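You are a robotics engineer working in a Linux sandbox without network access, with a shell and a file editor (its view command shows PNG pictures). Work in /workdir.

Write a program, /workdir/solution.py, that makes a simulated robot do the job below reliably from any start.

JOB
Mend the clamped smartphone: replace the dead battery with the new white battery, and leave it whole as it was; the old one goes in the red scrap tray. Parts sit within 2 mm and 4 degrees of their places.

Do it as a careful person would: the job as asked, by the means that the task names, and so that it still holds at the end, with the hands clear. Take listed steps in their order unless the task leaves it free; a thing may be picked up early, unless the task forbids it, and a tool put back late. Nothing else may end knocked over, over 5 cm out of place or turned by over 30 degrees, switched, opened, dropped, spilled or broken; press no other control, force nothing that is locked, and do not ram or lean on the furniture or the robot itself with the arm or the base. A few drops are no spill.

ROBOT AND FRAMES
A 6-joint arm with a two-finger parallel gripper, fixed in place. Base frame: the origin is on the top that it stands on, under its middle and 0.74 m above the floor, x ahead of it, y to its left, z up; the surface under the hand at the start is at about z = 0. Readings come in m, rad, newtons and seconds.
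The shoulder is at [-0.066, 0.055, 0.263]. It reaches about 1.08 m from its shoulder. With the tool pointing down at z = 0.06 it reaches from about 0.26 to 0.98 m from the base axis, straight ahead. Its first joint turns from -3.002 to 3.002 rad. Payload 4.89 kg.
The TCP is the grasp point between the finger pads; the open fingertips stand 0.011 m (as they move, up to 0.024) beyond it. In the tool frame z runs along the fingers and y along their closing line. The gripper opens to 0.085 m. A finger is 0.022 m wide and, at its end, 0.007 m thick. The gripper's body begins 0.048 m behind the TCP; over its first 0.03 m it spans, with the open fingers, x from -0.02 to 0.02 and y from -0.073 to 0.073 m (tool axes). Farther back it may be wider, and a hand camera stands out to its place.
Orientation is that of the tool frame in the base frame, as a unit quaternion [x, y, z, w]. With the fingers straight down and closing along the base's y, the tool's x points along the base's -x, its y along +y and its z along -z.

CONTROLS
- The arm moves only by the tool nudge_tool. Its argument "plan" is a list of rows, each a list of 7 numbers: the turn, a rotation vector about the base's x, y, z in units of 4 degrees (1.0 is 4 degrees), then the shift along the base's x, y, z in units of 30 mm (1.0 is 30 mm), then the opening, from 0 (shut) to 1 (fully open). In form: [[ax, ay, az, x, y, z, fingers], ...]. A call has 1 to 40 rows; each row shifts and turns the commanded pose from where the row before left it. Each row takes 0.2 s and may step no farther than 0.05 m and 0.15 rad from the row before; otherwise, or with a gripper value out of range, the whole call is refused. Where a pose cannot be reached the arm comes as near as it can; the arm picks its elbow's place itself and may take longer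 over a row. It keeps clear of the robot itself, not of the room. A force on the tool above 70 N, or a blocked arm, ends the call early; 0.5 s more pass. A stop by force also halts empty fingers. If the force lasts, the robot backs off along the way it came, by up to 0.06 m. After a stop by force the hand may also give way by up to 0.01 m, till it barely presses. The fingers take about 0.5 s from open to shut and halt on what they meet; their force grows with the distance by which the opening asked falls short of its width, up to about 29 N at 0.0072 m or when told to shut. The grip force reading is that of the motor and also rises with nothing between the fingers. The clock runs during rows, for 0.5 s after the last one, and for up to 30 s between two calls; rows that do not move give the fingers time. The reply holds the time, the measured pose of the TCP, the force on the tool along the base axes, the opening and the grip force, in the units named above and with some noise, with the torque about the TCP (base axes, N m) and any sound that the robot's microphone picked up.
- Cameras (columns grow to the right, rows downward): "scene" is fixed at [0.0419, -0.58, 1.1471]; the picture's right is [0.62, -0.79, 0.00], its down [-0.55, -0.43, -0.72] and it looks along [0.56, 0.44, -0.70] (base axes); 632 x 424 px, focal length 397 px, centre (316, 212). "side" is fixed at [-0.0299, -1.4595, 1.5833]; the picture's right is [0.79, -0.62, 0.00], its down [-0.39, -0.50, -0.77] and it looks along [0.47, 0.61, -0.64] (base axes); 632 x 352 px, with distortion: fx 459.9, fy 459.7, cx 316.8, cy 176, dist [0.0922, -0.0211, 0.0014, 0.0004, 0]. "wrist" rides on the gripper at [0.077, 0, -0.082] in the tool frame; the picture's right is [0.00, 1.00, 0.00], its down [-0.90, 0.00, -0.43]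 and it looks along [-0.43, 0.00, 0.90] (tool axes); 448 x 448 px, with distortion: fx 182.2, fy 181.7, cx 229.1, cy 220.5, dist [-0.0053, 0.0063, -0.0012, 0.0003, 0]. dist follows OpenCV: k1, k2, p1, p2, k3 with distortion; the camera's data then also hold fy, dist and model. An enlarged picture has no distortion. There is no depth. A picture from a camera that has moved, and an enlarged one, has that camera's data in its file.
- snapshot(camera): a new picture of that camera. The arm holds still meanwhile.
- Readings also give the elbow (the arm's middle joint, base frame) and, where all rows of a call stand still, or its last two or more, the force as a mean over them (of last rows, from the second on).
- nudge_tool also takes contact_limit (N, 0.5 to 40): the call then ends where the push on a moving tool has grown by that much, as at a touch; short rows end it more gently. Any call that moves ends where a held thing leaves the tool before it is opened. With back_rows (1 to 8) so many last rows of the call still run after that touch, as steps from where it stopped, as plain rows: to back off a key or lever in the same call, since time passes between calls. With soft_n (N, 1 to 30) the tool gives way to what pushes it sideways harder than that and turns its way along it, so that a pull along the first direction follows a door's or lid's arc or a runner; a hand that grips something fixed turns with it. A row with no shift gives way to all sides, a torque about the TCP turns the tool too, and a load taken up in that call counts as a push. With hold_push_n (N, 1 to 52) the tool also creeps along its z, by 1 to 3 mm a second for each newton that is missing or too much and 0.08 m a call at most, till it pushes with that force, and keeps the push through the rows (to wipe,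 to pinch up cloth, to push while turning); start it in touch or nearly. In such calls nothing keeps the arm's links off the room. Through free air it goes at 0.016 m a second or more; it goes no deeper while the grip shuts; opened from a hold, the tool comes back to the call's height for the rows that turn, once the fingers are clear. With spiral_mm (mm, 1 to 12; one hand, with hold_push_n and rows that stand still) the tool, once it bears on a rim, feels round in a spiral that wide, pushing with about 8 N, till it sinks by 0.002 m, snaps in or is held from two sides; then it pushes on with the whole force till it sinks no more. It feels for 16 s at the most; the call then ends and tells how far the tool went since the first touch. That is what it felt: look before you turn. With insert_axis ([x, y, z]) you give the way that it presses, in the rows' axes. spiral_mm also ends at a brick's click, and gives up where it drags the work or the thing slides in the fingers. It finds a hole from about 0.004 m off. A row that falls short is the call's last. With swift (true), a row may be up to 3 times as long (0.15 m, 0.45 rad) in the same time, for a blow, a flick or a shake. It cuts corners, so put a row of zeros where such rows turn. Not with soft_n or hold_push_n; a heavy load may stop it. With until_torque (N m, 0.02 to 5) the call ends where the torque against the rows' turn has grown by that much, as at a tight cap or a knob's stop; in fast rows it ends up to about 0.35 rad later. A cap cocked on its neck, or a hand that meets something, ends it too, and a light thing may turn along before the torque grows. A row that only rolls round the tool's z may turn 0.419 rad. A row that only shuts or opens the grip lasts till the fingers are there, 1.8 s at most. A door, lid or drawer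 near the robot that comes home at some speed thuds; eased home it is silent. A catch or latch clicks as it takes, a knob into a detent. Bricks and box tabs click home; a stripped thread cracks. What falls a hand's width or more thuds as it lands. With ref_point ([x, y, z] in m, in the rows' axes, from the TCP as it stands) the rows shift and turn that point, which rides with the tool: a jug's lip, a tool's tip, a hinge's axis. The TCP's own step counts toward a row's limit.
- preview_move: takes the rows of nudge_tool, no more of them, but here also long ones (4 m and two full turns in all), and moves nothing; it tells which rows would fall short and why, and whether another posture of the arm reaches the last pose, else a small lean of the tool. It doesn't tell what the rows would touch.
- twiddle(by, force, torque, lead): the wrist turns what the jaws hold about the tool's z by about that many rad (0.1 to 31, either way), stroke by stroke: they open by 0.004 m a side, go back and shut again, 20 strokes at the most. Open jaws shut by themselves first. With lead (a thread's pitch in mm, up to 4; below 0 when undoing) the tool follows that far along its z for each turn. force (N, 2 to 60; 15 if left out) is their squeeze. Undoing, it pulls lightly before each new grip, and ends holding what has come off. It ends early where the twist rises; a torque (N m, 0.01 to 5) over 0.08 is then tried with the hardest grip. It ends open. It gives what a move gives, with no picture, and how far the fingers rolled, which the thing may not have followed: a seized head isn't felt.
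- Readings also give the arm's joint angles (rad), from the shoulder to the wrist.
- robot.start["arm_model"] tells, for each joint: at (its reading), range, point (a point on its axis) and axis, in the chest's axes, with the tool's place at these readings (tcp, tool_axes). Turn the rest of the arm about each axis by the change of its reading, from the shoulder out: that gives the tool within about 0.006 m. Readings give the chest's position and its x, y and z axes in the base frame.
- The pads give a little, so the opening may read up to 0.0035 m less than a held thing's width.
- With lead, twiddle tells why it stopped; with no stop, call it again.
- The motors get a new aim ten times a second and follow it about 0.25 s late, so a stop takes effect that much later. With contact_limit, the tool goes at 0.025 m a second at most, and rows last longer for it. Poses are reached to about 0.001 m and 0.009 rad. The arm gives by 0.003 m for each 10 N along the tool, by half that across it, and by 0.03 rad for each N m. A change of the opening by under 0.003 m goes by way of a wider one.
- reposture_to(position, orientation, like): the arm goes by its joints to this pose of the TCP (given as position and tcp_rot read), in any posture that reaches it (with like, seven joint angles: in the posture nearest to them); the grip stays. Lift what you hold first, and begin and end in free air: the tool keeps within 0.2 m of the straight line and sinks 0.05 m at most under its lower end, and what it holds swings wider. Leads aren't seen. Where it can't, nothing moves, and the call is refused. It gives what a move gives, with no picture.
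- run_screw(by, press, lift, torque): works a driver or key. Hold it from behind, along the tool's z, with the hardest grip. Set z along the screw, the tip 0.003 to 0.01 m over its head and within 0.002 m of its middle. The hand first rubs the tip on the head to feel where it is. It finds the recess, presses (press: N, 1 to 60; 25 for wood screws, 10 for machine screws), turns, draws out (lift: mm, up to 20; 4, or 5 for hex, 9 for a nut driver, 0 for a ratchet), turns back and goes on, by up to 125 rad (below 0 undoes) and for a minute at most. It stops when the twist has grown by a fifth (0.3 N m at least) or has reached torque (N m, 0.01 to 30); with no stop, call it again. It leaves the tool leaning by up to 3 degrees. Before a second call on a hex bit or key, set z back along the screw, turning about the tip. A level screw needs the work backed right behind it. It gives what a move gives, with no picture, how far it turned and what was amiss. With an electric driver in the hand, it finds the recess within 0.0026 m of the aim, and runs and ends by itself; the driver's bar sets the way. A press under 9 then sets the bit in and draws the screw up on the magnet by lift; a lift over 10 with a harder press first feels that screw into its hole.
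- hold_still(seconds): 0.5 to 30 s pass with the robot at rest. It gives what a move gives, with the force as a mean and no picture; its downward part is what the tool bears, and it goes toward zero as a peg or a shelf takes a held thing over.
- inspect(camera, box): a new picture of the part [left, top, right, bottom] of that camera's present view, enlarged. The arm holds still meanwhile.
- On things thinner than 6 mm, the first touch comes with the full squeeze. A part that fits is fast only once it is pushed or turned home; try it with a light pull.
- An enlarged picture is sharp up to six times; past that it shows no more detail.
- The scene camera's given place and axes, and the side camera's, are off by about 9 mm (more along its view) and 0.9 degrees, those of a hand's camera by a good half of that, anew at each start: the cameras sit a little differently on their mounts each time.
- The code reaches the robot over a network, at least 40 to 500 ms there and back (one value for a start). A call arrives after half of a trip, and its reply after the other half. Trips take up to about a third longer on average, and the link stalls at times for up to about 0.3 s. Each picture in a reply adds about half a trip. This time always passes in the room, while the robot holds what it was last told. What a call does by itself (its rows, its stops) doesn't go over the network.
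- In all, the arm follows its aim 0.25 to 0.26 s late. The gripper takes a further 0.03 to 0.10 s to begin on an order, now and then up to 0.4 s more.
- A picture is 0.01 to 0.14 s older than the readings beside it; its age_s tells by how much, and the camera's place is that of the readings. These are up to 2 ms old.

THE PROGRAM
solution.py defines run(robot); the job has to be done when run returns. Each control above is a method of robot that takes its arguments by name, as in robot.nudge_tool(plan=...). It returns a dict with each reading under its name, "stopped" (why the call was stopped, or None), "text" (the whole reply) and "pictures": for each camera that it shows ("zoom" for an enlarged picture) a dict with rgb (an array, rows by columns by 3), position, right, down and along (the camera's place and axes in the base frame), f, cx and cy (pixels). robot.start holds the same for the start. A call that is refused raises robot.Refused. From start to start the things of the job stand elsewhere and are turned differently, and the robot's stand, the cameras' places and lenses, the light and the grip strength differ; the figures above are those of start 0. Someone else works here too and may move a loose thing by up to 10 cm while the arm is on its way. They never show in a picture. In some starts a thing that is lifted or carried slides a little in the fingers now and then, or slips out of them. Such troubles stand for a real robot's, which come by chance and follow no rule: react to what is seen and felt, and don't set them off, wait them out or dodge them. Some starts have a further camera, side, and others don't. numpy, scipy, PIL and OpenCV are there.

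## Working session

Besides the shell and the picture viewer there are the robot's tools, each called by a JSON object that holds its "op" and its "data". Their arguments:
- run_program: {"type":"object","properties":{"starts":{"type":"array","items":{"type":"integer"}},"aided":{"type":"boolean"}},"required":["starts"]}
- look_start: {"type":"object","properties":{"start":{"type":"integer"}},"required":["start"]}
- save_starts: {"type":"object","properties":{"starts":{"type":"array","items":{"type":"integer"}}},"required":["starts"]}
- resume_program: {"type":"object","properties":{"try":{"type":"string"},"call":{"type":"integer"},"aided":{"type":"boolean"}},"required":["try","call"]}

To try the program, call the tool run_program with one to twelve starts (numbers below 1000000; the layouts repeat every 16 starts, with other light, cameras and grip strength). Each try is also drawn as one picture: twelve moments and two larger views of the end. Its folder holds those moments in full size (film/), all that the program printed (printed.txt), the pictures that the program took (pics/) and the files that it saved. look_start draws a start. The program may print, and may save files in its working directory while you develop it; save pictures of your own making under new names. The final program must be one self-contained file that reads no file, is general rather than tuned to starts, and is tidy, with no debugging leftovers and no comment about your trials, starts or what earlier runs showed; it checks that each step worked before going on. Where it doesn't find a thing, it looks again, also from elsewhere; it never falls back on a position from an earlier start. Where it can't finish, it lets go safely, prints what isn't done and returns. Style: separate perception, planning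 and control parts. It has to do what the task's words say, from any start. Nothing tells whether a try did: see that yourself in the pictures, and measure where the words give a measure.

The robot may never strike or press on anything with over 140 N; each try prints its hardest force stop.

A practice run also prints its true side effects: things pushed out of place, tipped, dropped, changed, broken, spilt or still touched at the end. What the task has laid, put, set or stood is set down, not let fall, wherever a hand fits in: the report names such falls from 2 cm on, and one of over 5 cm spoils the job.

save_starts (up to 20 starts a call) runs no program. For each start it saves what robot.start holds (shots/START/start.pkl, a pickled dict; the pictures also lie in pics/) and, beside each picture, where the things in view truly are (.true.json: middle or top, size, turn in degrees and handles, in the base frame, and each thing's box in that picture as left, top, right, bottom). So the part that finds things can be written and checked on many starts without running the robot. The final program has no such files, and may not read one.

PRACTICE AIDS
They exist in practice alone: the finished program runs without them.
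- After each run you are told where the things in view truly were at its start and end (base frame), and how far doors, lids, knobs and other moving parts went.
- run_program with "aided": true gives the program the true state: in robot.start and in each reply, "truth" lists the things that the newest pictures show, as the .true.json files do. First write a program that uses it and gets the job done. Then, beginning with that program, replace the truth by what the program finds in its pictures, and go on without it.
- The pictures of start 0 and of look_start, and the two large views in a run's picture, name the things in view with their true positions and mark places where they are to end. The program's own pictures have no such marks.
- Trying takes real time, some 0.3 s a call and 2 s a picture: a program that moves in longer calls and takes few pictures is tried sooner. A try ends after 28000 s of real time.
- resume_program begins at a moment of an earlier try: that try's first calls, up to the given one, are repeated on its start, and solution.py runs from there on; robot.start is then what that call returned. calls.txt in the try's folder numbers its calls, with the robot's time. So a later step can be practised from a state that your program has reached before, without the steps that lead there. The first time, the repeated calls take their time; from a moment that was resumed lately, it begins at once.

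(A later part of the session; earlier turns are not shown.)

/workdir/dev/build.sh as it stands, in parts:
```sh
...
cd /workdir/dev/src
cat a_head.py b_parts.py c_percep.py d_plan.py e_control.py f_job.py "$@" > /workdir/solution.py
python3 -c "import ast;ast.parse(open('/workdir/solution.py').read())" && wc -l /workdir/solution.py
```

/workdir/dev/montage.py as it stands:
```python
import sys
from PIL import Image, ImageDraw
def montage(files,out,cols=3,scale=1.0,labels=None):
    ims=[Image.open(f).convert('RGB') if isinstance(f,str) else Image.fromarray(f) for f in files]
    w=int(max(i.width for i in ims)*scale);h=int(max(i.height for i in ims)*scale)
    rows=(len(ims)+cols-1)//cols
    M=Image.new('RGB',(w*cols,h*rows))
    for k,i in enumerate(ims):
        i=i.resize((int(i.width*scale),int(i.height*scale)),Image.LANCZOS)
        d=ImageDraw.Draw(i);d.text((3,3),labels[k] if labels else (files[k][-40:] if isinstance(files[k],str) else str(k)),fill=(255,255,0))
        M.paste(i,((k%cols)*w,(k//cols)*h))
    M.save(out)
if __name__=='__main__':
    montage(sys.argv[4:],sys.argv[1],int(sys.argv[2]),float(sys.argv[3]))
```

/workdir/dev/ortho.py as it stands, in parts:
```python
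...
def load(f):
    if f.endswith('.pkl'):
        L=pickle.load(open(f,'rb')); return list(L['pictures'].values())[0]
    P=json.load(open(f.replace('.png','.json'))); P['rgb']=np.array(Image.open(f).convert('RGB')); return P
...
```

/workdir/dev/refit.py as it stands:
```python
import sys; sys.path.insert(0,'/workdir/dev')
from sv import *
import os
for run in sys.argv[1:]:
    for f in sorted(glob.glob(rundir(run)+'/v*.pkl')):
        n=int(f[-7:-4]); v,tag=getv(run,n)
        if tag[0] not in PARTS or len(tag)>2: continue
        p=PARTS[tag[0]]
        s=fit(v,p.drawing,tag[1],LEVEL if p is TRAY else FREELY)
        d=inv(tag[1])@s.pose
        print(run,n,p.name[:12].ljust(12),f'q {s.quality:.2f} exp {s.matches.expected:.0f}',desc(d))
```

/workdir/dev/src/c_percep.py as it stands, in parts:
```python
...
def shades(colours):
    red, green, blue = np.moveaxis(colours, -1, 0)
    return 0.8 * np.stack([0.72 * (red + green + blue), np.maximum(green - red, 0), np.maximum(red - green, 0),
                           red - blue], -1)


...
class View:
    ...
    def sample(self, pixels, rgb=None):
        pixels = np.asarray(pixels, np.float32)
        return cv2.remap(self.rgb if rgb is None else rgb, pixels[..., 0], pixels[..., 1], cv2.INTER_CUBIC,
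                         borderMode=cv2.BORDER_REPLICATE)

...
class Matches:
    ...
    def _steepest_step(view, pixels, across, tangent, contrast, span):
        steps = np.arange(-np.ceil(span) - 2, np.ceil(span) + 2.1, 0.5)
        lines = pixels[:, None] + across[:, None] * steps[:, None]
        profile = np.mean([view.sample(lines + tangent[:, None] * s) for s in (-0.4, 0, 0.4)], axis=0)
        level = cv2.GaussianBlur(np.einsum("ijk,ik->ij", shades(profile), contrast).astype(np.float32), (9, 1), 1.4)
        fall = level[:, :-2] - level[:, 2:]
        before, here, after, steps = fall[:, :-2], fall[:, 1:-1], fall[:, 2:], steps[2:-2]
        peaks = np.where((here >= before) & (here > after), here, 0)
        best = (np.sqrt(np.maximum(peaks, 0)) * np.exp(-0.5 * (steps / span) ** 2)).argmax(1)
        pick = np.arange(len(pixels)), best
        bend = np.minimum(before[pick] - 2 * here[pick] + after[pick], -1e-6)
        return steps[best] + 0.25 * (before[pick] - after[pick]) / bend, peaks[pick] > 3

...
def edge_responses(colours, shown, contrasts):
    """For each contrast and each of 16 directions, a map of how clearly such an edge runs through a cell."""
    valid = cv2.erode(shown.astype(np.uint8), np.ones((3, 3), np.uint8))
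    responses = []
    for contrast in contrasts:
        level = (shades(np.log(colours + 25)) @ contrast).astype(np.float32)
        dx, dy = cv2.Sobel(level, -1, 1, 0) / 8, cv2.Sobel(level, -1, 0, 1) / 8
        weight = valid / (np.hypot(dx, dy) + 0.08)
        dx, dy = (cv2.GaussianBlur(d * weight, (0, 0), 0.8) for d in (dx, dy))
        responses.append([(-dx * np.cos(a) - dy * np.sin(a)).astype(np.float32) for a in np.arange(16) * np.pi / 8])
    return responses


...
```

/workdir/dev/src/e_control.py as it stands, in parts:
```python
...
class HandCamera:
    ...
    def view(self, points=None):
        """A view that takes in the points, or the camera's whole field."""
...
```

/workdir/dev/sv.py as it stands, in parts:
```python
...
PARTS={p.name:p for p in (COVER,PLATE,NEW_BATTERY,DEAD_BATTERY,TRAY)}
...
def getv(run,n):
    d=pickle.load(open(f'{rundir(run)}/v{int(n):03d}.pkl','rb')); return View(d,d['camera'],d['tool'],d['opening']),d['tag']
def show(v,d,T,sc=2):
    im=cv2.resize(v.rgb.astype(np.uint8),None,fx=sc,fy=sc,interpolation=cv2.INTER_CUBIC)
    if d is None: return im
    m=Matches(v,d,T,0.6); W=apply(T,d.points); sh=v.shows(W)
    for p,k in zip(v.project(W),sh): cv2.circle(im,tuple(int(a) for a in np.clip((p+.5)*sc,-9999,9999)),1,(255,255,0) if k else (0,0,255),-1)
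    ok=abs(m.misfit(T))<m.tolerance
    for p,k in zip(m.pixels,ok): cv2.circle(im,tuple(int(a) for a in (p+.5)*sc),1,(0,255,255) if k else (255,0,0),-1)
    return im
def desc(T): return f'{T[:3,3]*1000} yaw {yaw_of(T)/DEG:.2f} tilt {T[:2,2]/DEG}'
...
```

```bash
cd /workdir/dev/src && python3 - <<'EOF'
c=open('c_percep.py').read()
c=c.replace('''    return 0.8 * np.stack([0.72 * (red + green + blue), np.maximum(green - red, 0), np.maximum(red - green, 0),
                           red - blue], -1)
''','''    return 0.8 * np.stack([0.72 * (red + green + blue), green - red, red - green, red - blue], -1)
''')
old=c[c.index("        profile = np.mean([view.sample"):c.index("        best = (np.sqrt")]
new='''        profile = shades(np.mean([view.sample(lines + tangent[:, None] * s) for s in (-0.4, 0, 0.4)], axis=0))

        def fall(values):
            level = cv2.GaussianBlur(np.einsum("ijk,ik->ij", values, contrast).astype(np.float32), (9, 1), 1.4)
            return level[:, :-2] - level[:, 2:]

        plain, within_hue = fall(profile), fall(np.maximum(profile, 0))
        before, here, after, steps = plain[:, :-2], plain[:, 1:-1], plain[:, 2:], steps[2:-2]
        peaks = np.where((here >= before) & (here > after), within_hue[:, 1:-1], 0)
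'''
c=c.replace(old,new)
c=c.replace("level = (shades(np.log(colours + 25)) @ contrast).astype(np.float32)","level = (np.maximum(shades(np.log(colours + 25)), 0) @ contrast).astype(np.float32)")
open('c_percep.py','w').write(c)
EOF
cd /workdir; python3 dev/refit.py 17_3 17_1| grep -E "back cover|tray"; grep "sight back" runs/017_start3/printed.txt | cut -c1-100 | tail -32
```

```text
17_3 3 back cover   q 0.90 exp 414 [-0. -0.  0.] yaw 0.00 tilt [0. 0.]
17_3 4 back cover   q 0.93 exp 357 [ 0. -0.  0.] yaw -0.00 tilt [0. 0.]
17_3 5 back cover   q 0.89 exp 400 [-0.  0. -0.] yaw -0.00 tilt [-0.  0.]
17_3 6 back cover   q 0.94 exp 397 [ 0.  0. -0.] yaw -0.00 tilt [0. 0.]
17_3 7 back cover   q 0.93 exp 398 [-0. -0. -0.] yaw -0.00 tilt [ 0. -0.]
17_3 8 back cover   q 0.95 exp 388 [-0.  0.  0.] yaw -0.00 tilt [-0.  0.]
17_3 9 back cover   q 0.91 exp 414 [ 0.  0. -0.] yaw 0.00 tilt [0. 0.]
17_3 10 back cover   q 0.94 exp 397 [-0.  0. -0.] yaw 0.00 tilt [-0.  0.]
17_3 12 back cover   q 0.89 exp 288 [ 0.02  0.03 -0.17] yaw 0.07 tilt [0.45 0.37]
17_3 13 back cover   q 0.95 exp 211 [-0.03 -0.01  0.11] yaw -0.01 tilt [-0.24 -0.27]
17_3 14 back cover   q 0.94 exp 210 [-0.02  0.01 -0.06] yaw 0.08 tilt [0.23 0.16]
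17_3 15 back cover   q 0.88 exp 398 [ 0.  0. -0.] yaw -0.00 tilt [0. 0.]
17_3 23 scrap tray   q 1.00 exp 166 [ 0. -0. -0.] yaw 0.00 tilt [0. 0.]
17_3 31 scrap tray   q 1.00 exp 166 [-0.  0.  0.] yaw 0.00 tilt [0. 0.]
17_3 38 scrap tray   q 0.71 exp 113 [-0.83  0.15  1.54] yaw -0.09 tilt [0. 0.]
17_3 39 scrap tray   q 1.00 exp 166 [-0.  0.  0.] yaw 0.00 tilt [0. 0.]
17_3 106 back cover   q 0.89 exp 397 [-0. -0. -0.] yaw -0.00 tilt [-0. -0.]
17_3 109 back cover   q 0.92 exp 292 [-0. -0.  0.] yaw -0.00 tilt [ 0. -0.]
17_3 110 back cover   q 0.95 exp 209 [-0.01 -0.    0.01] yaw 0.03 tilt [ 0.1  -0.04]
17_3 111 back cover   q 0.95 exp 209 [-0.07 -0.02  0.15] yaw -0.04 tilt [-0.48 -0.3 ]
17_3 112 back cover   q 0.88 exp 209 [-0.02  0.6  -0.46] yaw 0.11 tilt [0.4  0.36]
17_3 113 back cover   q 0.95 exp 209 [ 0.07  0.99 -0.76] yaw 0.21 tilt [1.28 0.61]
17_3 114 back cover   q 0.85 exp 209 [ 0.04  0.18 -0.17] yaw 0.02 tilt [0.29 0.15]
17_3 115 back cover   q 0.90 exp 209 [-0.11 -0.03  0.14] yaw 0.08 tilt [-0.25 -0.29]
17_3 116 back cover   q 0.81 exp 209 [ 0.    0.43 -0.36] yaw 0.10 tilt [0.41 0.31]
17_3 117 back cover   q 0.94 exp 209 [-0.07 -0.03  0.12] yaw 0.02 tilt [-0.29 -0.26]
17_3 118 back cover   q 0.80 exp 209 [ 0.03  0.5  -0.43] yaw 0.13 tilt [0.69 0.38]
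17_3 119 back cover   q 0.92 exp 209 [ 0.08  0.69 -0.51] yaw 0.08 tilt [0.82 0.37]
17_3 121 back cover   q 0.95 exp 207 [ 0.01  1.66 -1.54] yaw 0.43 tilt [2.23 1.41]
17_3 123 back cover   q 0.92 exp 209 [ 0.01 -0.    0.01] yaw 0.04 tilt [ 0.21 -0.03]
17_3 124 back cover   q 0.92 exp 398 [ 0. -0.  0.] yaw -0.00 tilt [0. 0.]
17_3 126 back cover   q 0.92 exp 287 [0.08 0.01 0.14] yaw -0.02 tilt [ 0.44 -0.33]
17_3 127 back cover   q 0.95 exp 211 [-0.   -0.01  0.07] yaw 0.04 tilt [ 0.15 -0.18]
17_3 128 back cover   q 0.95 exp 211 [-0.02 -0.02  0.1 ] yaw -0.03 tilt [-0.19 -0.22]
17_3 129 back cover   q 0.85 exp 211 [-0.    0.23 -0.17] yaw 0.08 tilt [0.31 0.12]
17_3 130 back cover   q 0.85 exp 211 [ 0.01  0.23 -0.16] yaw 0.05 tilt [0.28 0.04]
17_3 131 back cover   q 0.85 exp 211 [ 0.01  0.44 -0.35] yaw 0.11 tilt [0.54 0.25]
17_3 132 back cover   q 0.94 exp 211 [-0.02 -0.02  0.2 ] yaw -0.02 tilt [-0.17 -0.35]
17_3 133 back cover   q 0.95 exp 210 [ 0.02  1.08 -0.9 ] yaw 0.20 tilt [1.06 0.85]
17_3 135 back cover   q 0.95 exp 211 [ 0.01  1.44 -1.3 ] yaw 0.31 tilt [1.59 1.16]
17_3 136 back cover   q 0.94 exp 210 [ 0.04  1.22 -1.11] yaw 0.27 tilt [1.44 1.04]
17_3 137 back cover   q 0.91 exp 211 [ 0.05  0.87 -0.72] yaw 0.17 tilt [1.1  0.55]
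17_3 139 back cover   q 0.94 exp 210 [ 0.05  1.48 -1.35] yaw 0.30 tilt [1.75 1.19]
17_3 141 back cover   q 0.95 exp 212 [-0.03 -0.01  0.03] yaw 0.01 tilt [-0.13 -0.07]
17_3 142 back cover   q 0.87 exp 399 [ 0.  0. -0.] yaw 0.00 tilt [0. 0.]
17_3 145 back cover   q 0.91 exp 285 [0.04 0.01 0.17] yaw -0.01 tilt [ 0.23 -0.36]
17_3 146 back cover   q 0.95 exp 207 [ 0. -0.  0.] yaw 0.03 tilt [ 0.13 -0.01]
17_3 147 back cover   q 0.96 exp 206 [-0.02 -0.02  0.12] yaw -0.01 tilt [-0.15 -0.26]
17_3 148 back cover   q 0.85 exp 207 [ 0.01  0.35 -0.3 ] yaw 0.12 tilt [0.53 0.27]
17_3 149 back cover   q 0.96 exp 206 [-0.03 -0.01  0.17] yaw 0.04 tilt [-0.02 -0.32]
17_3 150 back cover   q 0.83 exp 207 [-0.    0.49 -0.4 ] yaw 0.11 tilt [0.46 0.34]
17_3 151 back cover   q 0.92 exp 206 [ 0.01  1.14 -0.93] yaw 0.17 tilt [0.9  0.88]
17_3 153 back cover   q 0.93 exp 207 [-0.07  1.71 -1.74] yaw 0.29 tilt [1.1  1.77]
17_3 155 back cover   q 0.92 exp 208 [ 0.03 -0.   -0.01] yaw 0.08 tilt [0.46 0.01]
17_3 156 back cover   q 0.90 exp 397 [ 0. -0. -0.] yaw -0.00 tilt [ 0. -0.]
17_3 158 back cover   q 0.93 exp 291 [0.03 0.   0.21] yaw -0.04 tilt [ 0.05 -0.45]
17_3 159 back cover   q 0.95 exp 211 [-0.02  0.   -0.02] yaw 0.08 tilt [0.16 0.04]
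17_3 160 back cover   q 0.95 exp 211 [-0.04 -0.02  0.12] yaw -0.01 tilt [-0.3  -0.27]
17_3 161 back cover   q 0.81 exp 211 [ 0.07  0.37 -0.32] yaw 0.09 tilt [0.77 0.26]
17_3 162 back cover   q 0.92 exp 210 [ 0.06  0.77 -0.55] yaw 0.13 tilt [0.89 0.43]
17_3 163 back cover   q 0.81 exp 211 [ 0.02  0.44 -0.38] yaw 0.11 tilt [0.58 0.31]
17_3 165 back cover   q 0.93 exp 211 [-0.04  1.43 -1.4 ] yaw 0.31 tilt [1.43 1.28]
17_3 167 back cover   q 0.95 exp 211 [-0.38  1.78 -2.14] yaw 0.58 tilt [0.88 2.1 ]
17_3 169 back cover   q 0.93 exp 210 [-0.03 -0.    0.02] yaw -0.00 tilt [-0.19 -0.04]
17_3 170 back cover   q 0.88 exp 398 [-0. -0.  0.] yaw -0.00 tilt [-0. -0.]
17_3 173 back cover   q 0.93 exp 289 [0.02 0.   0.01] yaw -0.01 tilt [ 0.09 -0.02]
17_3 174 back cover   q 0.96 exp 208 [ 0.01 -0.    0.  ] yaw 0.06 tilt [ 0.27 -0.03]
17_3 175 back cover   q 0.95 exp 208 [ 0.03 -0.01  0.08] yaw 0.03 tilt [ 0.3  -0.16]
17_3 176 back cover   q 0.81 exp 208 [ 0.02  0.36 -0.32] yaw 0.12 tilt [0.59 0.29]
17_3 177 back cover   q 0.90 exp 207 [-0.02 -0.01  0.16] yaw 0.05 tilt [ 0.08 -0.32]
17_3 178 back cover   q 0.77 exp 208 [ 0.03  0.38 -0.34] yaw 0.09 tilt [0.55 0.28]
17_3 179 back cover   q 0.92 exp 207 [-0.07 -0.03  0.14] yaw 0.07 tilt [-0.11 -0.28]
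17_3 180 back cover   q 0.81 exp 208 [ 0.03  0.48 -0.41] yaw 0.11 tilt [0.6  0.37]
17_3 181 back cover   q 0.94 exp 208 [-0.03 -0.02  0.14] yaw 0.02 tilt [-0.08 -0.28]
17_3 182 back cover   q 0.84 exp 207 [-0.04  0.15 -0.12] yaw 0.13 tilt [0.31 0.08]
17_3 183 back cover   q 0.95 exp 207 [ 0.02 -0.01  0.17] yaw 0.03 tilt [ 0.2  -0.32]
17_3 184 back cover   q 0.93 exp 207 [ 0.02  0.02 -0.04] yaw 0.09 tilt [0.48 0.07]
17_3 185 back cover   q 0.83 exp 207 [ 0.05  0.29 -0.25] yaw 0.08 tilt [0.62 0.2 ]
17_3 186 back cover   q 0.83 exp 208 [ 0.04  0.07 -0.12] yaw 0.09 tilt [0.53 0.19]
17_3 188 back cover   q 0.95 exp 208 [ 0.05  1.12 -1.03] yaw 0.23 tilt [1.42 0.89]
17_3 189 back cover   q 0.88 exp 207 [-0.07 -0.02  0.12] yaw 0.11 tilt [ 0.1  -0.25]
17_3 190 back cover   q 0.91 exp 207 [-0.07 -0.01  0.12] yaw 0.09 tilt [ 0.   -0.25]
17_3 191 back cover   q 0.95 exp 207 [ 0.01  0.   -0.  ] yaw 0.05 tilt [ 0.22 -0.  ]
17_3 192 back cover   q 0.96 exp 208 [ 0.04  0.   -0.03] yaw 0.08 tilt [0.58 0.04]
17_3 193 back cover   q 0.86 exp 207 [ 0.02  0.63 -0.71] yaw 0.05 tilt [0.37 0.72]
17_3 194 back cover   q 0.94 exp 207 [ 0.07  0.8  -0.72] yaw 0.14 tilt [1.08 0.59]
17_3 195 back cover   q 0.91 exp 176 [-0.2   0.04 -0.23] yaw 0.10 tilt [-0.74  0.45]
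17_3 196 back cover   q 0.75 exp 186 [-0.09  0.23 -0.39] yaw 0.08 tilt [-0.17  0.57]
17_3 197 back cover   q 0.88 exp 179 [ 0.05  0.61 -0.41] yaw 0.20 tilt [1.18 0.17]
17_3 198 back cover   q 0.93 exp 176 [-0.12  0.   -0.01] yaw 0.08 tilt [-0.28  0.04]
17_3 199 back cover   q 0.98 exp 177 [-0.02  0.02 -0.08] yaw 0.02 tilt [-0.02  0.17]
17_3 200 back cover   q 0.92 exp 178 [-0.11  0.04 -0.27] yaw 0.02 tilt [-0.55  0.56]
17_3 201 back cover   q 0.94 exp 178 [ 0.02 -0.    0.01] yaw 0.02 tilt [ 0.16 -0.04]
17_3 202 back cover   q 0.93 exp 398 [ 0. -0. -0.] yaw -0.00 tilt [ 0. -0.]
17_1 3 back cover   q 0.90 exp 414 [-0. -0. -0.] yaw 0.00 tilt [ 0. -0.]
17_1 4 back cover   q 0.90 exp 378 [ 0. -0. -0.] yaw -0.00 tilt [ 0. -0.]
17_1 5 back cover   q 0.93 exp 398 [-0. -0. -0.] yaw 0.00 tilt [-0.  0.]
17_1 6 back cover   q 0.93 exp 398 [-0.  0.  0.] yaw 0.00 tilt [0. 0.]
17_1 7 back cover   q 0.94 exp 397 [-0.  0. -0.] yaw -0.00 tilt [0. 0.]
17_1 8 back cover   q 0.95 exp 389 [ 0. -0.  0.] yaw 0.00 tilt [0. 0.]
17_1 9 back cover   q 0.92 exp 414 [ 0. -0.  0.] yaw 0.00 tilt [ 0. -0.]
17_1 10 back cover   q 0.93 exp 396 [ 0. -0. -0.] yaw 0.00 tilt [ 0. -0.]
17_1 12 back cover   q 0.90 exp 285 [ 0.01  0.1  -0.14] yaw 0.04 tilt [0.3  0.18]
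17_1 13 back cover   q 0.92 exp 210 [ 0.08  0.   -0.11] yaw 0.08 tilt [0.76 0.17]
17_1 14 back cover   q 0.91 exp 210 [ 0.04  0.01 -0.1 ] yaw 0.02 tilt [0.32 0.19]
17_1 15 back cover   q 0.93 exp 396 [-0.  0.  0.] yaw -0.00 tilt [0. 0.]
17_1 24 scrap tray   q 0.79 exp 166 [ 0. -0.  0.] yaw -0.00 tilt [0. 0.]
17_1 31 scrap tray   q 0.70 exp 114 [-1.15 -0.33  2.43] yaw 0.02 tilt [0. 0.]
17_1 33 scrap tray   q 0.80 exp 166 [ 0. -0. -0.] yaw 0.00 tilt [0. 0.]
17_1 111 back cover   q 0.93 exp 397 [0. 0. 0.] yaw -0.00 tilt [0. 0.]
17_1 113 back cover   q 0.93 exp 288 [0.06 0.01 0.38] yaw -0.03 tilt [ 0.33 -0.79]
17_1 114 back cover   q 0.91 exp 210 [ 0.05  0.01 -0.1 ] yaw 0.04 tilt [0.44 0.18]
17_1 115 back cover   q 0.90 exp 210 [ 0.06  0.02 -0.17] yaw 0.12 tilt [0.81 0.25]
17_1 117 back cover   q 0.82 exp 210 [-0.07  1.21 -1.42] yaw 0.29 tilt [1.1 1.5]
17_1 119 back cover   q 0.91 exp 210 [ 0.1   0.01 -0.13] yaw 0.04 tilt [0.7  0.22]
17_1 120 back cover   q 0.93 exp 396 [ 0. -0.  0.] yaw 0.00 tilt [0. 0.]
17_1 122 back cover   q 0.94 exp 289 [ 0.   -0.    0.05] yaw -0.01 tilt [-0.03 -0.12]
17_1 123 back cover   q 0.92 exp 210 [ 0.08  0.   -0.11] yaw 0.03 tilt [0.54 0.19]
17_1 124 back cover   q 0.91 exp 210 [ 0.07  0.   -0.14] yaw 0.11 tilt [0.84 0.17]
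17_1 125 back cover   q 0.72 exp 179 [ 0.04  0.28 -0.09] yaw 0.25 tilt [ 1.24 -0.15]
17_1 126 back cover   q 0.92 exp 210 [ 0.02  0.01 -0.  ] yaw 0.08 tilt [ 0.43 -0.02]
17_1 127 back cover   q 0.80 exp 210 [ 0.04  0.63 -0.68] yaw 0.18 tilt [1.   0.75]
17_1 128 back cover   q 0.92 exp 210 [ 0.09  0.01 -0.16] yaw 0.10 tilt [0.9  0.22]
17_1 130 back cover   q 0.91 exp 210 [-0.07  1.26 -1.43] yaw 0.17 tilt [0.43 1.54]
17_1 131 back cover   q 0.91 exp 210 [-0.   -0.03  0.06] yaw 0.06 tilt [ 0.26 -0.13]
17_1 132 back cover   q 0.89 exp 179 [-0.01  0.   -0.03] yaw 0.03 tilt [0.07 0.06]
17_1 133 back cover   q 0.87 exp 179 [-0.02  0.01 -0.05] yaw 0.03 tilt [0.02 0.08]
17_1 134 back cover   q 0.91 exp 179 [-0.03  0.01 -0.03] yaw 0.03 tilt [-0.06  0.06]
17_1 135 back cover   q 0.93 exp 179 [-0.02  0.01 -0.03] yaw 0.02 tilt [-0.01  0.05]
17_1 137 back cover   q 0.80 exp 181 [-0.01  1.12 -1.27] yaw 0.29 tilt [1.38 1.4 ]
17_1 139 back cover   q 0.87 exp 179 [ 0.17  1.26 -1.13] yaw 0.22 tilt [2.1  1.14]
17_1 140 back cover   q 0.84 exp 179 [-0.11  0.05 -0.05] yaw 0.14 tilt [-0.04  0.07]
17_1 141 back cover   q 0.92 exp 179 [-0.07  0.02 -0.03] yaw 0.04 tilt [-0.2   0.07]
17_1 142 back cover   q 0.80 exp 179 [ 0.14 -0.01  0.28] yaw 0.13 tilt [ 1.33 -0.67]
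17_1 143 back cover   q 0.84 exp 179 [ 0.05  0.7  -0.67] yaw 0.19 tilt [1.17 0.66]
17_1 144 back cover   q 0.86 exp 178 [-0.21  0.14 -0.44] yaw 0.08 tilt [-0.85  0.76]
17_1 145 back cover   q 0.88 exp 184 [-0.19  0.14 -0.39] yaw 0.10 tilt [-0.74  0.74]
17_1 146 back cover   q 0.88 exp 178 [-0.07  0.05 -0.31] yaw -0.09 tilt [-0.73  0.66]
17_1 147 back cover   q 0.91 exp 179 [-0.1   0.02 -0.36] yaw -0.06 tilt [-0.79  0.72]
17_1 148 back cover   q 0.90 exp 210 [-0.03 -0.01  0.05] yaw 0.11 tilt [ 0.3  -0.11]
17_1 149 back cover   q 0.90 exp 210 [ 0.07 -0.03  0.02] yaw 0.04 tilt [ 0.53 -0.08]
17_1 150 back cover   q 0.96 exp 179 [-0.05  0.01 -0.09] yaw 0.07 tilt [0.03 0.16]
17_1 151 back cover   q 0.85 exp 179 [-0.25 -0.02 -0.33] yaw -0.06 tilt [-1.6   0.67]
17_1 152 back cover   q 0.84 exp 179 [0.1  0.04 0.21] yaw 0.10 tilt [ 0.99 -0.54]
17_1 153 back cover   q 0.93 exp 395 [ 0. -0. -0.] yaw -0.00 tilt [ 0. -0.]
    sight back cover: NONE
    sight back cover: v169 q 0.95 [115.12 -98.19  48.66] yaw 0.36 tilt [0.56 2.58] TRUE [0.469, 0.18
    sight back cover: v170 q 0.88 [119.69 -98.81   7.25] yaw -0.01 tilt [-0.06  0.19] TRUE [0.474, 0
    sight back cover: v173 q 0.93 [119.62 -98.86   6.91] yaw -0.05 tilt [-0.09  0.09] TRUE [0.474, 0
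    sight back cover: v174 q 0.99 [118.94 -98.9   50.34] yaw 0.00 tilt [-0.25 -0.05] TRUE [0.473, 0.
    sight back cover: v175 q 0.98 [-0.17  0.23 47.01] yaw -0.00 tilt [-0.13  0.  ] TRUE [0.354, 0.28
    sight back cover: v176 q 0.90 [ 0.07 -0.02 32.35] yaw -0.07 tilt [-0.49 -0.28] TRUE [0.354, 0.28
    sight back cover: v177 q 0.92 [ 0.14 -0.39 41.1 ] yaw 0.10 tilt [0.13 0.32] TRUE [0.354, 0.279, 
    sight back cover: v178 q 0.90 [ 0.15 -0.33 32.4 ] yaw -0.04 tilt [-0.69 -0.31] TRUE [0.354, 0.28
    sight back cover: v179 q 0.94 [ 0.08  1.22 41.52] yaw 0.03 tilt [-0.04  0.28] TRUE [0.354, 0.281
    sight back cover: v180 q 0.90 [-0.09 -0.34 32.22] yaw -0.10 tilt [-0.66 -0.35] TRUE [0.354, 0.28
    sight back cover: v181 q 0.97 [ 1.43  1.05 39.65] yaw 0.08 tilt [-0.14  0.18] TRUE [0.355, 0.281
    sight back cover: v182 q 0.95 [-0.05 -0.72 33.51] yaw -0.06 tilt [-0.38 -1.51] TRUE [0.354, 0.27
    sight back cover: v183 q 0.96 [-0.46 -0.06 38.97] yaw 0.04 tilt [-0.19 -0.74] TRUE [0.354, 0.279
    sight back cover: v184 q 0.95 [ 0.3  -0.27 33.5 ] yaw -0.20 tilt [-0.06 -1.25] TRUE [0.354, 0.27
    sight back cover: v185 q 0.92 [ 1.07 -1.17 39.86] yaw -0.45 tilt [-0.28 -1.2 ] TRUE [0.356, 0.27
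    sight back cover: v186 q 0.93 [-0.16 -0.15 32.2 ] yaw -0.08 tilt [-0.55 -0.23] TRUE [0.354, 0.28
    sight back cover: v188 q 0.84 [-0.98 -1.01 42.16] yaw -0.24 tilt [-1.42 -0.9 ] TRUE [0.353, 0.28
    sight back cover: v189 q 0.94 [-0.2   3.33 36.89] yaw 0.29 tilt [1.48 0.82] TRUE [0.354, 0.283, 
    sight back cover: v190 q 0.95 [ 0.44  2.54 40.17] yaw 0.28 tilt [1.65 0.82] TRUE [0.355, 0.282, 
    sight back cover: v191 q 0.99 [ 0.36 -1.25 33.99] yaw -0.05 tilt [-0.1  -1.87] TRUE [0.355, 0.27
    sight back cover: v192 q 0.99 [ 1.28 -1.07 39.16] yaw -0.17 tilt [-0.26 -1.78] TRUE [0.355, 0.27
    sight back cover: v193 q 0.88 [ 0.84  0.05 35.68] yaw -0.18 tilt [ 0.73 -0.97] TRUE [0.355, 0.28
    sight back cover: v194 q 0.88 [ 1.68 -0.64 40.18] yaw -0.24 tilt [-0.48 -0.87] TRUE [0.356, 0.28
    sight back cover: v195 q 0.94 [-0.35 -0.03 35.36] yaw -0.04 tilt [ 0.26 -0.76] TRUE [0.354, 0.28
    sight back cover: v196 q 0.97 [-0.61 -0.31 39.46] yaw -0.02 tilt [ 0.28 -0.57] TRUE [0.353, 0.28
    sight back cover: v197 q 0.89 [-0.3  -0.12 33.4 ] yaw -0.16 tilt [-0.87  0.26] TRUE [0.354, 0.28
    sight back cover: v198 q 0.97 [-0.29  1.99 38.71] yaw 0.09 tilt [0.17 0.3 ] TRUE [0.354, 0.282, 
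    sight back cover: v199 q 1.00 [ 0.18 -0.69 33.84] yaw 0.04 tilt [-0.56 -1.56] TRUE [0.354, 0.279
    sight back cover: v200 q 0.99 [ 0.38 -1.35 40.44] yaw 0.07 tilt [-0.08 -1.92] TRUE [0.354, 0.278
    sight back cover: v201 q 0.99 [-0.25 -0.1  32.01] yaw -0.02 tilt [-0.57 -0.08] TRUE [0.354, 0.28
    sight back cover: v202 q 0.93 [-0.01 -0.18 32.1 ] yaw 0.00 tilt [-0.11 -0.17] TRUE [0.354, 0.28,
```

```bash
cd /workdir; cat > dev/ov.py <<'EOF'
import sys; sys.path.insert(0,'/workdir/dev')
from sv import *
ims=[]
for n in sys.argv[2:]:
    v,tag=getv(sys.argv[1],n); p=PARTS[tag[0]]
    s=fit(v,p.drawing,tag[1],LEVEL if p is TRAY else FREELY); print(n,s.quality,desc(inv(tag[1])@s.pose))
    ims.append(show(v,p.drawing,s.pose))
k=len(ims); montage(ims,'/tmp/m.png',min(k,2) if k<=4 else 3,0.9 if k<=2 else 0.8 if k<=4 else 0.55,sys.argv[2:])
EOF
python3 dev/ov.py 17_3 121 167
```

```text
121 0.9468599033816425 [ 0.01  1.66 -1.54] yaw 0.43 tilt [2.23 1.41]
167 0.95260663507109 [-0.38  1.78 -2.14] yaw 0.58 tilt [0.88 2.1 ]
```

View /tmp/m.png

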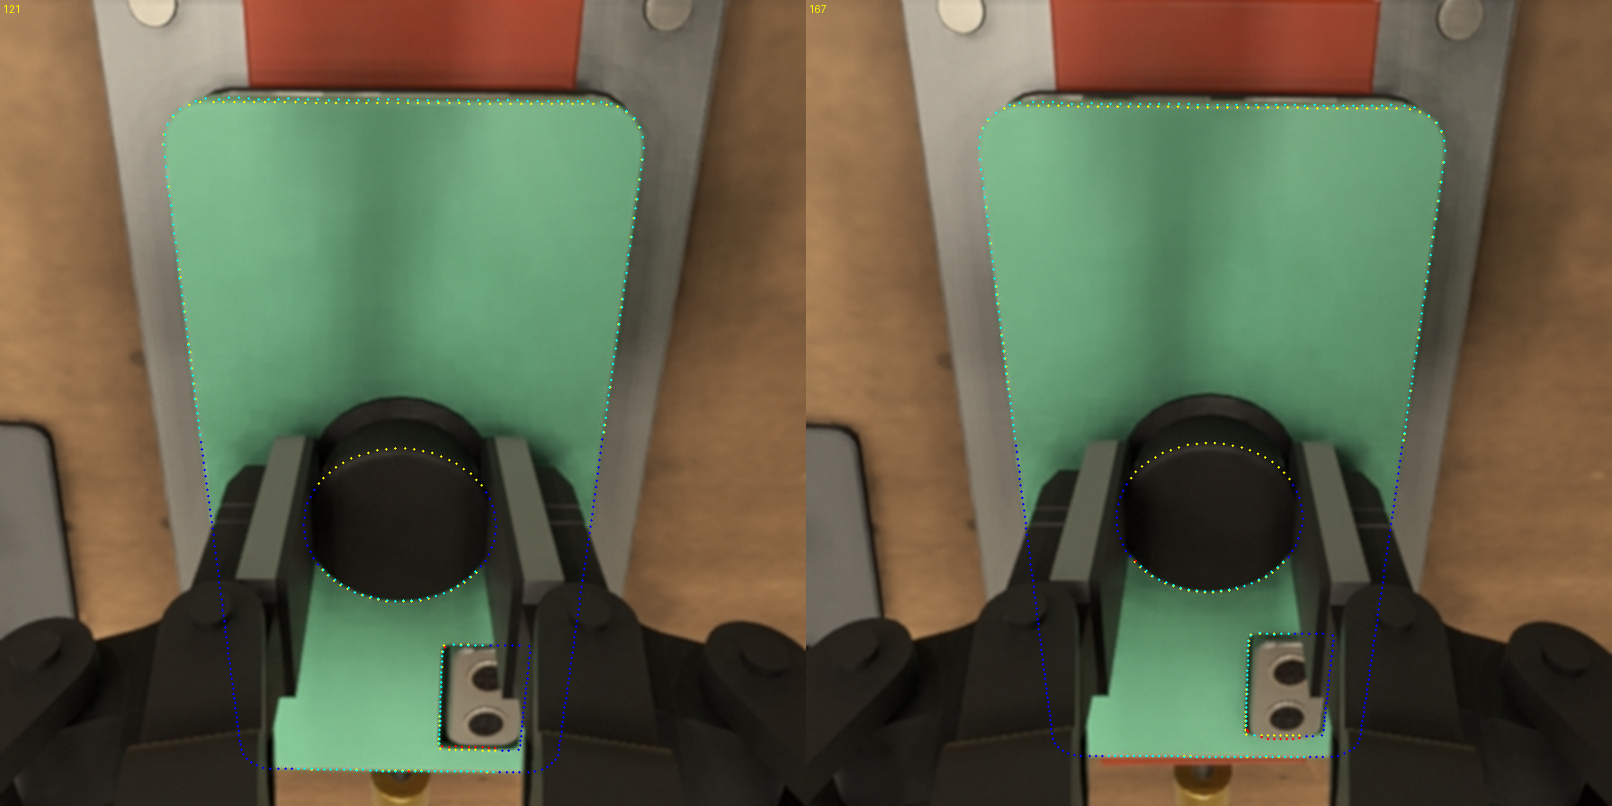

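```bash
cd /workdir; python3 dev/ov.py 17_1 24 31; cp /tmp/m.png /tmp/a.png; python3 dev/ov.py 17_3 23 38; python3 -c "
import cv2,numpy as np
cv2.imwrite('/tmp/m.png',np.vstack([cv2.imread('/tmp/a.png'),cv2.imread('/tmp/m.png')]))"; grep -h "tray" runs/017_start?/printed.txt | cut -c1-200
```

```text
24 0.7891566265060241 [ 0. -0.  0.] yaw -0.00 tilt [0. 0.]
31 0.7017543859649122 [-1.15 -0.33  2.43] yaw 0.02 tilt [0. 0.]
23 1.0 [ 0. -0. -0.] yaw 0.00 tilt [0. 0.]
38 0.7079646017699115 [-0.83  0.15  1.54] yaw -0.09 tilt [0. 0.]
  locate scrap tray t=112.8 cpu=4
    search v22 scrap tray n1 r0.25: q 0.81 [296.37  95.16  28.01] yaw -1.74 tilt [0. 0.]
    search v23 scrap tray n3 r0.02: q 0.79 [299.1  108.56  23.25] yaw -1.97 tilt [0. 0.]
    sight scrap tray: v24 q 0.79 [299.1  108.56  23.25] yaw -1.97 tilt [0. 0.] TRUE [0.703, 0.288, 0.012] -2.0 tilt 0
    search v30 scrap tray n3 r0.02: q 0.83 [298.98 106.41  23.16] yaw 178.05 tilt [0. 0.]
    sight scrap tray: v31 q 0.83 [298.97 106.41  23.16] yaw -1.95 tilt [0. 0.] TRUE [0.703, 0.288, 0.012] -2.0 tilt 0
  locate scrap tray t=155.0 cpu=7
    search v32 scrap tray n3 r0.02: q 0.80 [299.2  108.72  23.33] yaw 178.03 tilt [0. 0.]
    sight scrap tray: v33 q 0.80 [299.2  108.72  23.33] yaw -1.97 tilt [0. 0.] TRUE [0.703, 0.288, 0.012] -2.0 tilt 0
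Done: put the dead battery in the scrap tray
  locate scrap tray t=125.7 cpu=4
    search v22 scrap tray n1 r0.25: q 0.74 [269.2  -61.83  26.52] yaw -177.79 tilt [0. 0.]
    sight scrap tray: v23 q 1.00 [270.44 -59.7   23.28] yaw -177.77 tilt [0. 0.] TRUE [0.625, 0.219, 0.012] 2.0 tilt 0
    search v29 scrap tray n3 r0.02: q 0.63 [270.7  -61.52  23.4 ] yaw -177.82 tilt [0. 0.]
    sight scrap tray: NONE
dead battery: the tray is no longer where it was; trying again
  locate scrap tray t=195.4 cpu=6
    sight scrap tray: v31 q 1.00 [270.46 -60.11  23.14] yaw -177.76 tilt [0. 0.] TRUE [0.625, 0.219, 0.012] 2.0 tilt 0
    search v37 scrap tray n3 r0.02: q 0.82 [270.84 -61.72  23.6 ] yaw -177.83 tilt [0. 0.]
    sight scrap tray: v38 q 0.82 [270.84 -61.72  23.6 ] yaw -177.83 tilt [0. 0.] TRUE [0.625, 0.219, 0.012] 2.0 tilt 0
  locate scrap tray t=256.8 cpu=7
    sight scrap tray: v39 q 1.00 [270.53 -60.14  23.46] yaw -177.76 tilt [0. 0.] TRUE [0.625, 0.219, 0.012] 2.0 tilt 0
Done: put the dead battery in the scrap tray
```

View /tmp/m.png

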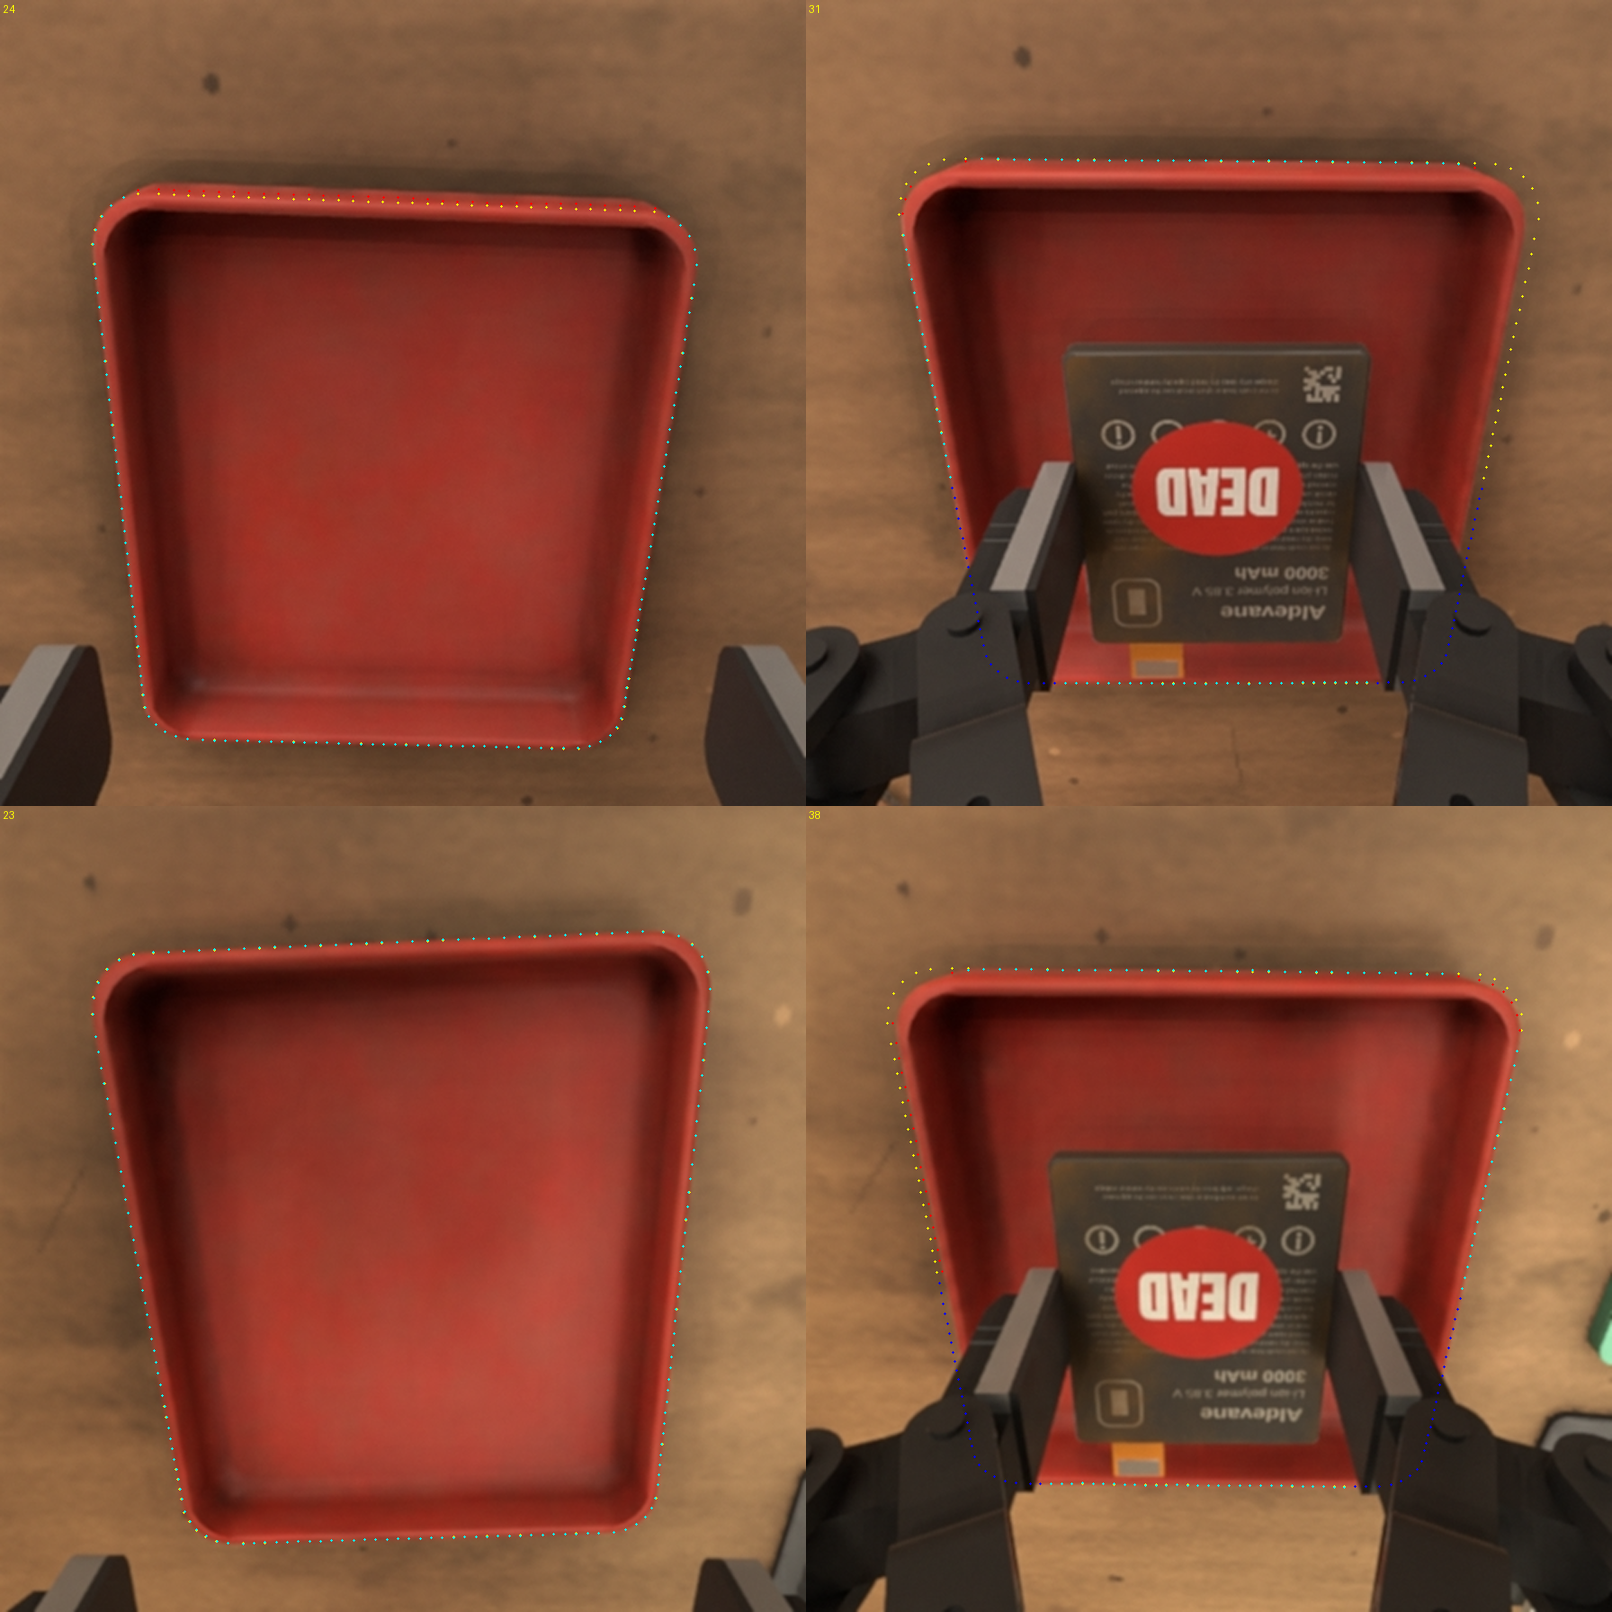

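```bash
cd /workdir; python3 - <<'EOF'
import json,glob,numpy as np,collections
S=collections.defaultdict(set)
for d in sorted(glob.glob('shots/*'),key=lambda s:int(s.split('/')[-1])):
    T={}
    for f in glob.glob(d+'/**/*.true.json',recursive=True):
        j=json.load(open(f)); j=j if isinstance(j,list) else j.get('things',j)
        for t in j: 
            if 'centre' in t: T[t['name']]=t
    c=T.get('green back cover')
    if not c: print(d,'no cover',list(T)); continue
    a=np.radians(c['yaw']); R=np.array([[np.cos(a),np.sin(a)],[-np.sin(a),np.cos(a)]])
    o=np.array(c['centre'][:2])
    print(d,'yaw',c['yaw'],'robot',np.round(R@-o,2),' | '.join(f"{n[:14]} {np.round(R@(np.array(t['centre'][:2])-o),2)} {t['yaw']-c['yaw']:.0f}" for n,t in T.items() if not any(k in n for k in('cover','dead','clamp','phone','rest'))))
    for n,t in T.items(): S[n].add((tuple(t['size']),tuple(t.get('foot_top_z',()))))
for n,s in S.items(): print(n,s if len(s)<4 else list(s)[:4])
EOF
```

```text
shots/0 yaw 0.0 robot [-0.4  -0.28] white battery [0.15 0.05] -16 | leaflet [-0.1   0.24] 8 | amber tape rol [-0.42  0.29] 0
shots/1 yaw 0.0 robot [-0.4  -0.18] white battery [0.15 0.02] 34 | leaflet [-0.07  0.23] 8 | amber tape rol [-0.42  0.3 ] 0
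shots/2 yaw 0.0 robot [-0.35 -0.28] white battery [0.17 0.01] -3
shots/3 yaw 0.0 robot [-0.35 -0.28] white battery [0.12 0.05] -4 | leaflet [0.07 0.25] -3
shots/4 yaw 0.0 robot [-0.3  -0.28] white battery [0.16 0.02] 13 | leaflet [-0.06  0.24] 11 | red scrap tray [ 0.32 -0.05] 15
shots/5 yaw -90.0 robot [-0.25 -0.18] white battery [0.17 0.02] 15 | red scrap tray [0.31 0.  ] 2 | leaflet [0.04 0.24] -5 | steel tweezers [0.42 0.28] 20
shots/6 yaw 0.0 robot [-0.3  -0.18] white battery [0.15 0.01] 0 | red scrap tray [0.33 0.01] 12
shots/7 yaw 0.0 robot [-0.25 -0.28] white battery [ 0.16 -0.  ] -14 | leaflet [0.06 0.25] -10 | amber tape rol [-0.42  0.29] 0
shots/8 yaw -90.0 robot [-0.2  -0.28] white battery [ 0.15 -0.  ] 26 | red scrap tray [ 0.32 -0.04] 11
shots/9 yaw 0.0 robot [-0.25 -0.28] white battery [0.15 0.02] -32 | leaflet [-0.07  0.25] 12
shots/10 yaw 0.0 robot [-0.3  -0.28] white battery [ 0.14 -0.02] -32 | leaflet [-0.04  0.23] 10
shots/11 yaw 0.0 robot [-0.4  -0.23] white battery [0.15 0.03] -7 | leaflet [0.05 0.27] -4 | amber tape rol [-0.42  0.3 ] 0
shots/13 yaw 0.0 robot [-0.4  -0.18] white battery [ 0.16 -0.02] -22 | leaflet [0.09 0.27] 6 | red scrap tray [0.3  0.05] 5 | steel tweezers [0.42 0.28] 20
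shots/14 yaw -90.0 robot [-0.25 -0.18] white battery [0.15 0.04] -15 | leaflet [-0.08  0.26] 2
shots/15 yaw 0.0 robot [-0.35 -0.28] white battery [0.13 0.05] 20 | leaflet [0.13 0.25] 2
white battery {((0.055, 0.084, 0.005), (0.014, 0.019))}
camera cover plate {((0.061, 0.041, 0.007), (0.029, 0.036))}
green back cover {((0.072, 0.148, 0.022), (0.025, 0.047))}
leaflet {((0.42, 0.193, 0.265), (0.0, 0.265))}
amber tape roll {((0.061, 0.063, 0.02), (0.0, 0.02))}
battery rest {((0.074, 0.094, 0.014), (0.0, 0.014))}
red scrap tray {((0.125, 0.14, 0.024), (0.0, 0.024))}
steel tweezers {((0.009, 0.12, 0.006), (-0.002, 0.006))}
```

```bash
cd /workdir/dev/src; ls -la; grep -n "def shades" -A4 c_percep.py; grep -n "within_hue" c_percep.py; grep -n "BATTERY_GRIP =\|BATTERY_SEAT =\|^TRAY" b_parts.py; cat /workdir/runs/019_start1/pics/147_zoom.json
```

```text
total 72
drwxr-xr-x 2 agent agent  4096 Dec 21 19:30 .
drwxr-xr-x 3 agent agent  4096 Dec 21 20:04 ..
-rw-r--r-- 1 agent agent  2095 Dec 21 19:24 a_head.py
-rw-r--r-- 1 agent agent  4871 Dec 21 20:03 b_parts.py
-rw-r--r-- 1 agent agent 13353 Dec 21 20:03 c_percep.py
-rw-r--r-- 1 agent agent  5772 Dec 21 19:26 d_plan.py
-rw-r--r-- 1 agent agent  4950 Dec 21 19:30 e_control.py
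-rw-r--r-- 1 agent agent 12090 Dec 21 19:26 f_job.py
-rw-r--r-- 1 agent agent  1374 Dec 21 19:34 x1.py
-rw-r--r-- 1 agent agent  3001 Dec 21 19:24 z_debug.py
14:def shades(colours):
15-    red, green, blue = np.moveaxis(colours, -1, 0)
16-    return 0.8 * np.stack([0.72 * (red + green + blue), green - red, red - green, red - blue], -1)
17-
18-
120:        plain, within_hue = fall(profile), fall(np.maximum(profile, 0))
122:        peaks = np.where((here >= before) & (here > after), within_hue[:, 1:-1], 0)
73:BATTERY_GRIP = (0, 0, -4 * MM)
74:BATTERY_SEAT = (0, -10.9 * MM, -2 * MM)
111:TRAY = Part("scrap tray", (125 * MM, 140 * MM, 24 * MM), Drawing(Outline(0, 0, 0, 125, 140, 12, REDDER), spacing=3))
{"position": [0.6015, 0.131, 0.1226], "right": [-0.8252, -0.5647, -0.0101], "down": [-0.5136, 0.7427, 0.4297], "along": [-0.2352, 0.3598, -0.9029], "f": 290.2, "cx": 232.1, "cy": 160.4, "age_s": 0.032}
```

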